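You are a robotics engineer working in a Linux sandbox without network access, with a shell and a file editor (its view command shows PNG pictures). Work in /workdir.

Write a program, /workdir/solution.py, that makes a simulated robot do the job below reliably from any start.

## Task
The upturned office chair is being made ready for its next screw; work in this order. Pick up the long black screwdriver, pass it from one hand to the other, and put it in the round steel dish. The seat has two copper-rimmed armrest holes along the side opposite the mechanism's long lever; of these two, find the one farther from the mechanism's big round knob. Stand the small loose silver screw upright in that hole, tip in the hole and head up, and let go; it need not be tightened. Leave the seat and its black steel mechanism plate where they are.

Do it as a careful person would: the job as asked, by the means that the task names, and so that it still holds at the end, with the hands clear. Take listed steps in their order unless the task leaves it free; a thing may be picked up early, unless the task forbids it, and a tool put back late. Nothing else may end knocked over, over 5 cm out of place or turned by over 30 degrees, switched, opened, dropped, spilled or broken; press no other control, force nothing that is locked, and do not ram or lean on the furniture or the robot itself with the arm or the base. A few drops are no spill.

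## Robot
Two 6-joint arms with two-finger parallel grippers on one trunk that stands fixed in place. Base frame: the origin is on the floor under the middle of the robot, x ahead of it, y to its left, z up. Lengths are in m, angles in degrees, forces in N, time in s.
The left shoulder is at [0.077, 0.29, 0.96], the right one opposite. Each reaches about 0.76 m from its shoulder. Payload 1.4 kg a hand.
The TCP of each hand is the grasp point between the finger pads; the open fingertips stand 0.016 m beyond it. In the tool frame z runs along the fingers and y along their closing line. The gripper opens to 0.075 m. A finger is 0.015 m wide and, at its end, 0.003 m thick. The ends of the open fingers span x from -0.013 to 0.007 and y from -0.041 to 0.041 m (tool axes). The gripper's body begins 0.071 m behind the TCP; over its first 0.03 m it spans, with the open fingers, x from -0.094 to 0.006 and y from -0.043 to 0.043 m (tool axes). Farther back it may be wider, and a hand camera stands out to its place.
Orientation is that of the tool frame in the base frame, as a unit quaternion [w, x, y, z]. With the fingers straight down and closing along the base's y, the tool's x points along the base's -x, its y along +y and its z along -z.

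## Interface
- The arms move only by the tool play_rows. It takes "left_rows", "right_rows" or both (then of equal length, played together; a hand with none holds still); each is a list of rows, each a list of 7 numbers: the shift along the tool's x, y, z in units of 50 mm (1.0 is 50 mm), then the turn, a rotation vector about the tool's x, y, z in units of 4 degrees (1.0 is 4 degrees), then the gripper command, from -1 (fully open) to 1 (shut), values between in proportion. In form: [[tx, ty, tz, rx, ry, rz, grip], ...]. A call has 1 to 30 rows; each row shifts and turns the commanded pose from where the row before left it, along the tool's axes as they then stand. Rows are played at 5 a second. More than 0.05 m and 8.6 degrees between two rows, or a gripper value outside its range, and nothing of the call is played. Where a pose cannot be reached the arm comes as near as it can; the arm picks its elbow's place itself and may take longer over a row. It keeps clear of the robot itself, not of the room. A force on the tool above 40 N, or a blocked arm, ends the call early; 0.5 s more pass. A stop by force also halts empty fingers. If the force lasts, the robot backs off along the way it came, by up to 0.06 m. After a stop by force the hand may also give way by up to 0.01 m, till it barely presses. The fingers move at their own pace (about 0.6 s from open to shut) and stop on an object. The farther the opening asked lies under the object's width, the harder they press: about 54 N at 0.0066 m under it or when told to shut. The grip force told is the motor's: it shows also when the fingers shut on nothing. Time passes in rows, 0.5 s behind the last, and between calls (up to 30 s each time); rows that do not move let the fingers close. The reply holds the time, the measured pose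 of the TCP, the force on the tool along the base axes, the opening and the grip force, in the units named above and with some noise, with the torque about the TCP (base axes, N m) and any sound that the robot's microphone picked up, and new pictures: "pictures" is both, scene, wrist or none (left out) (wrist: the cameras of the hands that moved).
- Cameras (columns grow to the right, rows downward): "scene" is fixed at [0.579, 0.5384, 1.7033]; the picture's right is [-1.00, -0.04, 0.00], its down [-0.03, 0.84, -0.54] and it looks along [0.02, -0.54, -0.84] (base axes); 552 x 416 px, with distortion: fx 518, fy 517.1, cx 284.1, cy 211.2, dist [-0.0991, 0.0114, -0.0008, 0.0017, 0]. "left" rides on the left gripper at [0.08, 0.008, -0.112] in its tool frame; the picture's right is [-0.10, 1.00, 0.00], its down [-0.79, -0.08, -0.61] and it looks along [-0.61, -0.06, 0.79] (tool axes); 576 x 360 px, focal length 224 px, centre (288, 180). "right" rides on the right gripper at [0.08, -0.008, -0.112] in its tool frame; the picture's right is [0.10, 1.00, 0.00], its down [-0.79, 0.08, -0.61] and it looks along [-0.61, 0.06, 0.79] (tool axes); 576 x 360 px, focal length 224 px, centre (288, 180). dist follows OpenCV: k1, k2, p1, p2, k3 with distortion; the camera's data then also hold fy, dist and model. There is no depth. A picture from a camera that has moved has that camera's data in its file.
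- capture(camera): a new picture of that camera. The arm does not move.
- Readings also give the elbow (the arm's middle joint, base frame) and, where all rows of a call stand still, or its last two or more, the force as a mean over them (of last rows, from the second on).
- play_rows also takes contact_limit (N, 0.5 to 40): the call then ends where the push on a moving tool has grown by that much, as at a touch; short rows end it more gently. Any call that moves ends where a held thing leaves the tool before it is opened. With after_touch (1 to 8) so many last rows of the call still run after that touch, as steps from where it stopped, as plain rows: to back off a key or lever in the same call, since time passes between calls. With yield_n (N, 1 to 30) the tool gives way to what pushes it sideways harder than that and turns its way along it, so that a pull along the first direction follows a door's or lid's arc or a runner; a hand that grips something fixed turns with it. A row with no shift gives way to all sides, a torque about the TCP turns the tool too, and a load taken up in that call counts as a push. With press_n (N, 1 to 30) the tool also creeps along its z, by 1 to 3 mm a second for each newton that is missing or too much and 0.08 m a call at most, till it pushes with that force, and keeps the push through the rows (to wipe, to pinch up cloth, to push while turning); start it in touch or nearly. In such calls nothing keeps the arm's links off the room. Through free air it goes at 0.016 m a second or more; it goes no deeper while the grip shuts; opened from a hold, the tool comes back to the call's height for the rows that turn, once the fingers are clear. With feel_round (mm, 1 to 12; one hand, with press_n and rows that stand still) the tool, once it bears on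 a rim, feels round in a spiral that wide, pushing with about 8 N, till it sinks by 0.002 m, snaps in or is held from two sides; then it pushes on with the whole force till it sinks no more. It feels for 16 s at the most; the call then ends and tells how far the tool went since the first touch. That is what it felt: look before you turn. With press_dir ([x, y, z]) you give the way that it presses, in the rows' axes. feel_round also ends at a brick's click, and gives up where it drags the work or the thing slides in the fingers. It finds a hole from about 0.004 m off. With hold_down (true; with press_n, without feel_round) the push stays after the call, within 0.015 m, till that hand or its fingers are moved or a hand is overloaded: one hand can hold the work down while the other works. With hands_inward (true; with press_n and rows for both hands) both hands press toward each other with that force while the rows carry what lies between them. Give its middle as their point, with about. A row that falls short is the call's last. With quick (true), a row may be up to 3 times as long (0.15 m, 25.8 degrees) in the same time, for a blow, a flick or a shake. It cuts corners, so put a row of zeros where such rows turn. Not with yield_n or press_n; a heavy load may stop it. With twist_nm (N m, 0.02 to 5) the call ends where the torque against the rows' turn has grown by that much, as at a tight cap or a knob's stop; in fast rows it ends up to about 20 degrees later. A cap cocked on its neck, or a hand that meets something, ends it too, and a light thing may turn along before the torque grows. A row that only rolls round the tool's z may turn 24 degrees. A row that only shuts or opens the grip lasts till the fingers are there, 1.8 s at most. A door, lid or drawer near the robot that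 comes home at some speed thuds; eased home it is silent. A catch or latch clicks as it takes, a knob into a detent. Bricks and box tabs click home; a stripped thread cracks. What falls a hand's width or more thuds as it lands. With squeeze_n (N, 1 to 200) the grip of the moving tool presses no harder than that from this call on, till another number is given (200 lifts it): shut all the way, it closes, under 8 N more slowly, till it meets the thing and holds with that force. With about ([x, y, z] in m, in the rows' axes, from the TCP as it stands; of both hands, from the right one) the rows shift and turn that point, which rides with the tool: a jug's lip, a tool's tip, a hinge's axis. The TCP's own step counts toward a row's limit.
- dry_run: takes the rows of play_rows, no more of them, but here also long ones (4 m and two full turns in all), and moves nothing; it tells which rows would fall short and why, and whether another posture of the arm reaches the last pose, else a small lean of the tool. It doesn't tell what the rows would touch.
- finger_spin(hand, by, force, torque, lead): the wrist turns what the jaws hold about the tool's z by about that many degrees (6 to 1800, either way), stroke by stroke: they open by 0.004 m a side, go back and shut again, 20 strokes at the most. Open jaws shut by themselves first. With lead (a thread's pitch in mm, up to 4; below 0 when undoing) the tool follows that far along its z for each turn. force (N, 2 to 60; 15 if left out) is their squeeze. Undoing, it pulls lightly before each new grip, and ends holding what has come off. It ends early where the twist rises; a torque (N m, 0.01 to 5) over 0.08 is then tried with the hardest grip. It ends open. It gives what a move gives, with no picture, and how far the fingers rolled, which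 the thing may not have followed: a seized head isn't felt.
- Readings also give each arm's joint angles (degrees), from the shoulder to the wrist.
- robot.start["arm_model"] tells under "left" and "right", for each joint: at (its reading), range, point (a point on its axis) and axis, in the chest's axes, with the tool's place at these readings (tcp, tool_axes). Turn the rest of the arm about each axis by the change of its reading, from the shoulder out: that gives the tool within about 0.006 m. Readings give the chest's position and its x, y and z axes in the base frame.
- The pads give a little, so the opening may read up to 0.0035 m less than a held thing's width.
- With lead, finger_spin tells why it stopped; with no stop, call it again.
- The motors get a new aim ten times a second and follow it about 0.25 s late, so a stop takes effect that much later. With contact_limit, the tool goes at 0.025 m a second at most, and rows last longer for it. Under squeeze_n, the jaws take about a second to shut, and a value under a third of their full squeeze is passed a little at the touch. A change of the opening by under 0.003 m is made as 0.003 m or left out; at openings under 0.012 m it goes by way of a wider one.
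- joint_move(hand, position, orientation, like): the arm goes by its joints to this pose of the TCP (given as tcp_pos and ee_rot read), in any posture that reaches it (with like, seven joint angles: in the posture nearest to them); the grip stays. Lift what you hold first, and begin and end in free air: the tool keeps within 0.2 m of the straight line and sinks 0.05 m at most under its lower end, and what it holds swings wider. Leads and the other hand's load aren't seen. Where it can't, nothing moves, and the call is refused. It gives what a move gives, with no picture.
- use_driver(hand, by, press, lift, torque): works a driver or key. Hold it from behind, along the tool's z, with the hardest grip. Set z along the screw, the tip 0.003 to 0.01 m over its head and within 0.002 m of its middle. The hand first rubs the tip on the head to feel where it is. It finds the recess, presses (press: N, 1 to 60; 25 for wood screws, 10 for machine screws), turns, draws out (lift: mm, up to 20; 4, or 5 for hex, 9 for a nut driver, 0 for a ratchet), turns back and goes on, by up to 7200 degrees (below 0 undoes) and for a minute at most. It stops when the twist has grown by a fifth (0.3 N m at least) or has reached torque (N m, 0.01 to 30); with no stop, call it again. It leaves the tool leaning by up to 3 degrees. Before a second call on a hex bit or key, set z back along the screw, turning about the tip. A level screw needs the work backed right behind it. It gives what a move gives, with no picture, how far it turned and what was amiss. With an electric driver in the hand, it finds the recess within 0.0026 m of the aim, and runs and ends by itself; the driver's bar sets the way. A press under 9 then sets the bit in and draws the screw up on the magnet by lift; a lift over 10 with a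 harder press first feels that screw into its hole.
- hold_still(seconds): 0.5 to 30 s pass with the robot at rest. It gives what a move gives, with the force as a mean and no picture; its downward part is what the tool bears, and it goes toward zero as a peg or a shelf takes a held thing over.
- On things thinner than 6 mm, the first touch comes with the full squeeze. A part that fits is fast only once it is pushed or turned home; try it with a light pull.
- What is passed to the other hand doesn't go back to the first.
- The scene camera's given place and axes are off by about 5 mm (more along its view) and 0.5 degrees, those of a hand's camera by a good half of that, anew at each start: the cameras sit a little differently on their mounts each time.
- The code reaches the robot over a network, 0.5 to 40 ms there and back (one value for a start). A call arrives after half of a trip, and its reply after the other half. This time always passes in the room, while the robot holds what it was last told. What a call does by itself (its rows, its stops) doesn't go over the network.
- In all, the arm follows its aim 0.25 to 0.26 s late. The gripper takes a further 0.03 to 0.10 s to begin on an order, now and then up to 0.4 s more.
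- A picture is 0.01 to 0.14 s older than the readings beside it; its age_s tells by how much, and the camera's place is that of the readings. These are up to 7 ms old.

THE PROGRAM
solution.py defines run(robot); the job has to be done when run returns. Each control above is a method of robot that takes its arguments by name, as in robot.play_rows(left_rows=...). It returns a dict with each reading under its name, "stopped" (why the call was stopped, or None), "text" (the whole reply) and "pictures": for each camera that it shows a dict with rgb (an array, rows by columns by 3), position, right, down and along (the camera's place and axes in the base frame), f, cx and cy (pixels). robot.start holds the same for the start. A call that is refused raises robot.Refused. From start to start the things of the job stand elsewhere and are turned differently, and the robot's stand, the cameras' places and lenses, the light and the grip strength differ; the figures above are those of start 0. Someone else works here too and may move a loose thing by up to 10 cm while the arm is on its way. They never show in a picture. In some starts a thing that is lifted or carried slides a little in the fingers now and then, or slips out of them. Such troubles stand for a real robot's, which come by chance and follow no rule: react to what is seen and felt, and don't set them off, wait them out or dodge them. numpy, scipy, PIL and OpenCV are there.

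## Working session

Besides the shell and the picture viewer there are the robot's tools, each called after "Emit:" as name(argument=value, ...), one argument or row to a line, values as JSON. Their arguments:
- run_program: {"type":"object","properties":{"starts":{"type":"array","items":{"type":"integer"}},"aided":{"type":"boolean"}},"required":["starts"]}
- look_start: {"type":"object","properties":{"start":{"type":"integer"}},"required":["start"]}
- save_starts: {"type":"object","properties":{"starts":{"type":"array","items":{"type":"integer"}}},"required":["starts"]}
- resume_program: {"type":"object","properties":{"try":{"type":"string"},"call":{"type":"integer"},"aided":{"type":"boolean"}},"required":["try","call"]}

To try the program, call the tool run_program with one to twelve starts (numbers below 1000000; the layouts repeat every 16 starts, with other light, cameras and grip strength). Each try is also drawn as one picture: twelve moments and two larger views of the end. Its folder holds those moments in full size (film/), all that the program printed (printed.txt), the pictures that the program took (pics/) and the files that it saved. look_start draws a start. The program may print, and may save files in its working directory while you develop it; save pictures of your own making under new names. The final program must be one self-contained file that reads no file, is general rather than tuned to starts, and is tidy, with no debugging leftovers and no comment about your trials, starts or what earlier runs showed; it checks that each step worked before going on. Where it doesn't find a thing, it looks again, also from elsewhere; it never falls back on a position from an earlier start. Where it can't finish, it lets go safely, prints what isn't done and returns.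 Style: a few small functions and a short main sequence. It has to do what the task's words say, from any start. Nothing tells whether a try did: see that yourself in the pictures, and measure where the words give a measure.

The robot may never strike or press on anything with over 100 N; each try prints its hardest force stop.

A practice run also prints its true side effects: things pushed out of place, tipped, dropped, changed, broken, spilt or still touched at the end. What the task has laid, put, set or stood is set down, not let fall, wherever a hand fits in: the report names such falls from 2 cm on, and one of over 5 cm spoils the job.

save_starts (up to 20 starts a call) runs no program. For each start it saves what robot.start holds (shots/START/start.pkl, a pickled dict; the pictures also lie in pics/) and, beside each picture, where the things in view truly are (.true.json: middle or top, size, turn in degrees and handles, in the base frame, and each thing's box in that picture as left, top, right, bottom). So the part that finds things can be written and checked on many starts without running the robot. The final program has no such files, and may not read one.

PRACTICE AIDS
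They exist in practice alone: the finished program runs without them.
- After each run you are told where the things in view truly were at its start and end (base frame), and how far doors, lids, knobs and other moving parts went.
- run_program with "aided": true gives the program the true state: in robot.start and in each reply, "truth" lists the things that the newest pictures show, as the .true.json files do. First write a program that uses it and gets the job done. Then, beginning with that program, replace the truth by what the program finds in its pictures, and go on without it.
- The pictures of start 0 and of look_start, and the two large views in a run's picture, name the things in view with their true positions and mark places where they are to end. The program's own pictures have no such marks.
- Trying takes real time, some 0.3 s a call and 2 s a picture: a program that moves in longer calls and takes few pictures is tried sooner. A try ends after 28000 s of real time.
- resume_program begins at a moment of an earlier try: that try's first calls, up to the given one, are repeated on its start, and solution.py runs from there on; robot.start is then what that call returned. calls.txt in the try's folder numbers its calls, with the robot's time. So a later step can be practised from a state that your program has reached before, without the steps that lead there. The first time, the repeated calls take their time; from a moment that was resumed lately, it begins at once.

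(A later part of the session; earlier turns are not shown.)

View /workdir/viz/m.png

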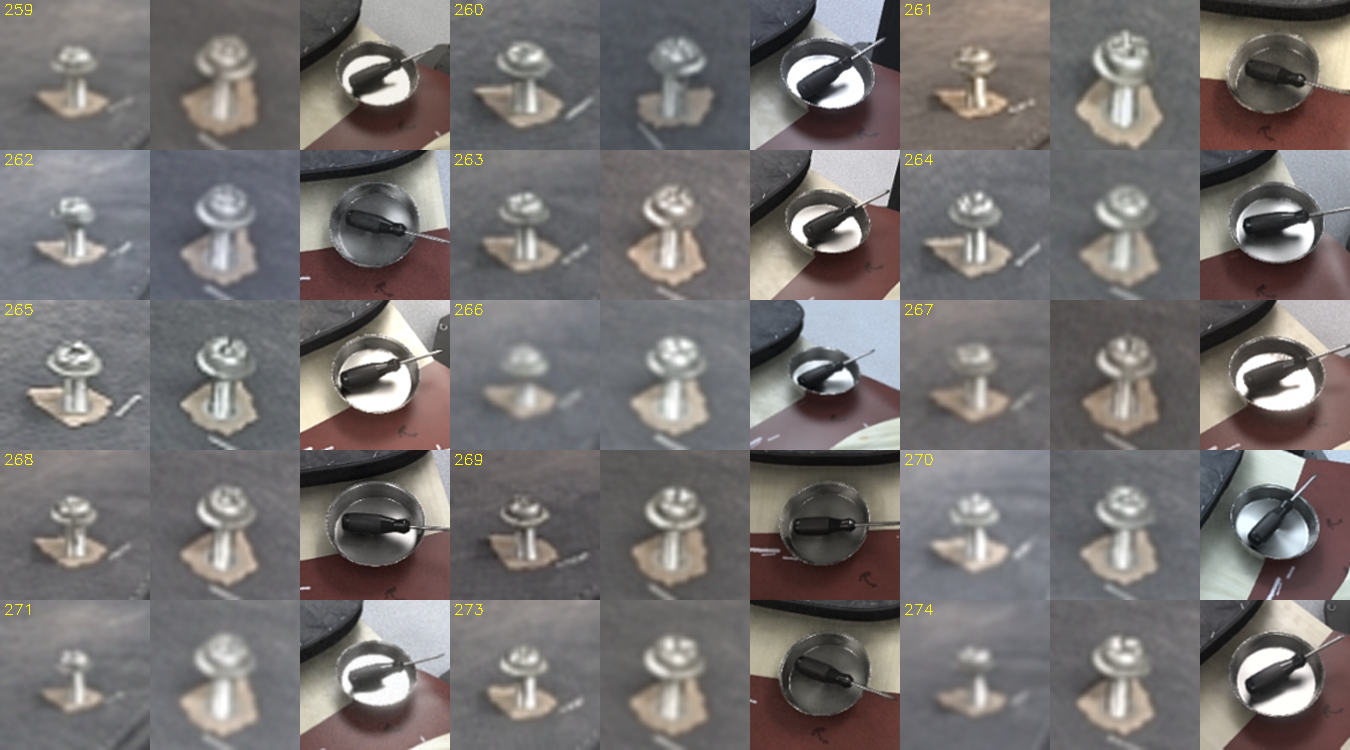

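Emit:
run_program(
  starts=[288,304],
  aided=false,
)

```text
start 288: the simulator could not run this start; take another

start 304: the program ran to its end; ended at 217 s after 105 calls; force stops 0; side effects: none; picture: runs/045_start304/film.png
truly, at the start (base frame, m): black screwdriver middle [0.651, -0.13, 0.831], turned -84.0 degrees; screw dish middle [0.641, 0.18, 0.772], turned 173.0 degrees; loose screw middle [0.676, 0.017, 0.83], turned -132.0 degrees; chair seat middle [0.793, -0.18, 0.788], turned -90.0 degrees; chair mechanism middle [0.786, -0.169, 0.84], turned -90.0 degrees; castor socket middle [0.437, -0.126, 1.229], turned to -0.0 degrees (shut 0.0, open 360.0)
truly, at the end (base frame, m): black screwdriver middle [0.603, 0.188, 0.791], turned -13.0 degrees; screw dish middle [0.641, 0.18, 0.772], turned 173.0 degrees; loose screw middle [0.599, -0.082, 0.826], turned -143.0 degrees; chair seat middle [0.793, -0.18, 0.788], turned -90.0 degrees; chair mechanism middle [0.786, -0.169, 0.84], turned -90.0 degrees; leverless-side knob-end plate screw middle [0.711, -0.274, 0.824], turned 90.0 degrees; tilt tension knob middle [0.783, -0.247, 0.912], turned to 720.0 degrees (shut 0.0, open 1800.0); castor socket middle [0.437, -0.126, 1.229], turned to -0.0 degrees (shut 0.0, open 360.0); leatherette sheet middle [0.803, 0.374, 0.75], its own corners [[0.532, 0.55, 0.738], [0.579, 0.182, 0.75], [1.06, 0.192, 0.75], [1.08, 0.57, 0.75]], 100% lying open; tilt housing middle [0.785, -0.188, 0.877], turned to -0.0 degrees (shut 0.0, open 12.0); cream curtain cloth middle [0.813, 0.55, 0.751], its own corners [[0.551, 0.75, 0.714], [0.544, 0.379, 0.744], [1.069, 0.39, 0.751], [1.093, 0.754, 0.75]], 99% lying open
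truly, parts that move: castor socket turns from 0 (shut) to 360 (open) degrees: -0 at the start, -0 to -0 on the way, -0 at the end; tilt tension knob turns from 0 (shut) to 1800 (open) degrees: 720 at the start, 720 to 720 on the way, 720 at the end; tilt housing turns from 0 (shut) to 12 (open) degrees: -0 at the start, -0 to -0 on the way, -0 at the end; tilt lock slides from 0 (shut) to 12 (open) mm: 0 at the start, 0 to 0 on the way, 0 at the end; gas lift slides from 0 (shut) to 100 (open) mm: 70 at the start, 70 to 70 on the way, 70 at the end; castor socket turns from 0 (shut) to 360 (open) degrees: -0 at the start, -0 to -0 on the way, -0 at the end; star base turns from 0 (shut) to 360 (open) degrees: 41.7 at the start, 41.7 to 41.7 on the way, 41.7 at the end; castor socket turns from 0 (shut) to 360 (open) degrees: -0 at the start, -0 to -0 on the way, -0 at the end
```

```bash
cd /workdir && cmp solution.py runs/045_start304/solution.py && echo "same build; printed:[$(cat runs/045_start304/printed.txt)] pics: $(ls runs/045_start304/pics | grep png | sed -E 's/^[0-9]+_(.).*/\1/' | tr -d '\n')"; python3 ends.py 045_start304; sed -n '/^def run/,$p' solution.py
```

```text
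same build; printed:[] pics: lrsrlsslrsrrsrsllslsslrsllllllrs
def run(robot):
    arms, steps = [], [pass_driver, stow_driver, stand_screw]
    try:
        room = Room(robot)
        arms = left, right = Arm(robot, "left", room), Arm(robot, "right", room)
        left.other, right.other = right, left
        persist(get_ready, arms)
        while steps:
            persist(steps[0], arms)
            steps.pop(0)
    except (Failed, robot.Refused) as trouble:
        print(f"Stopped because {trouble}. Not done:", *(step.__doc__ for step in steps))
    for arm in arms:
        finish(arm)
```

View /workdir/viz/m.png

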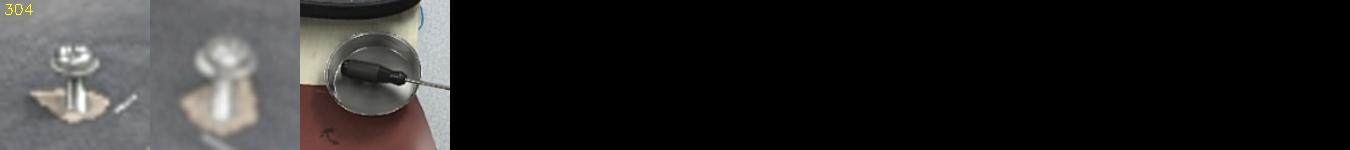

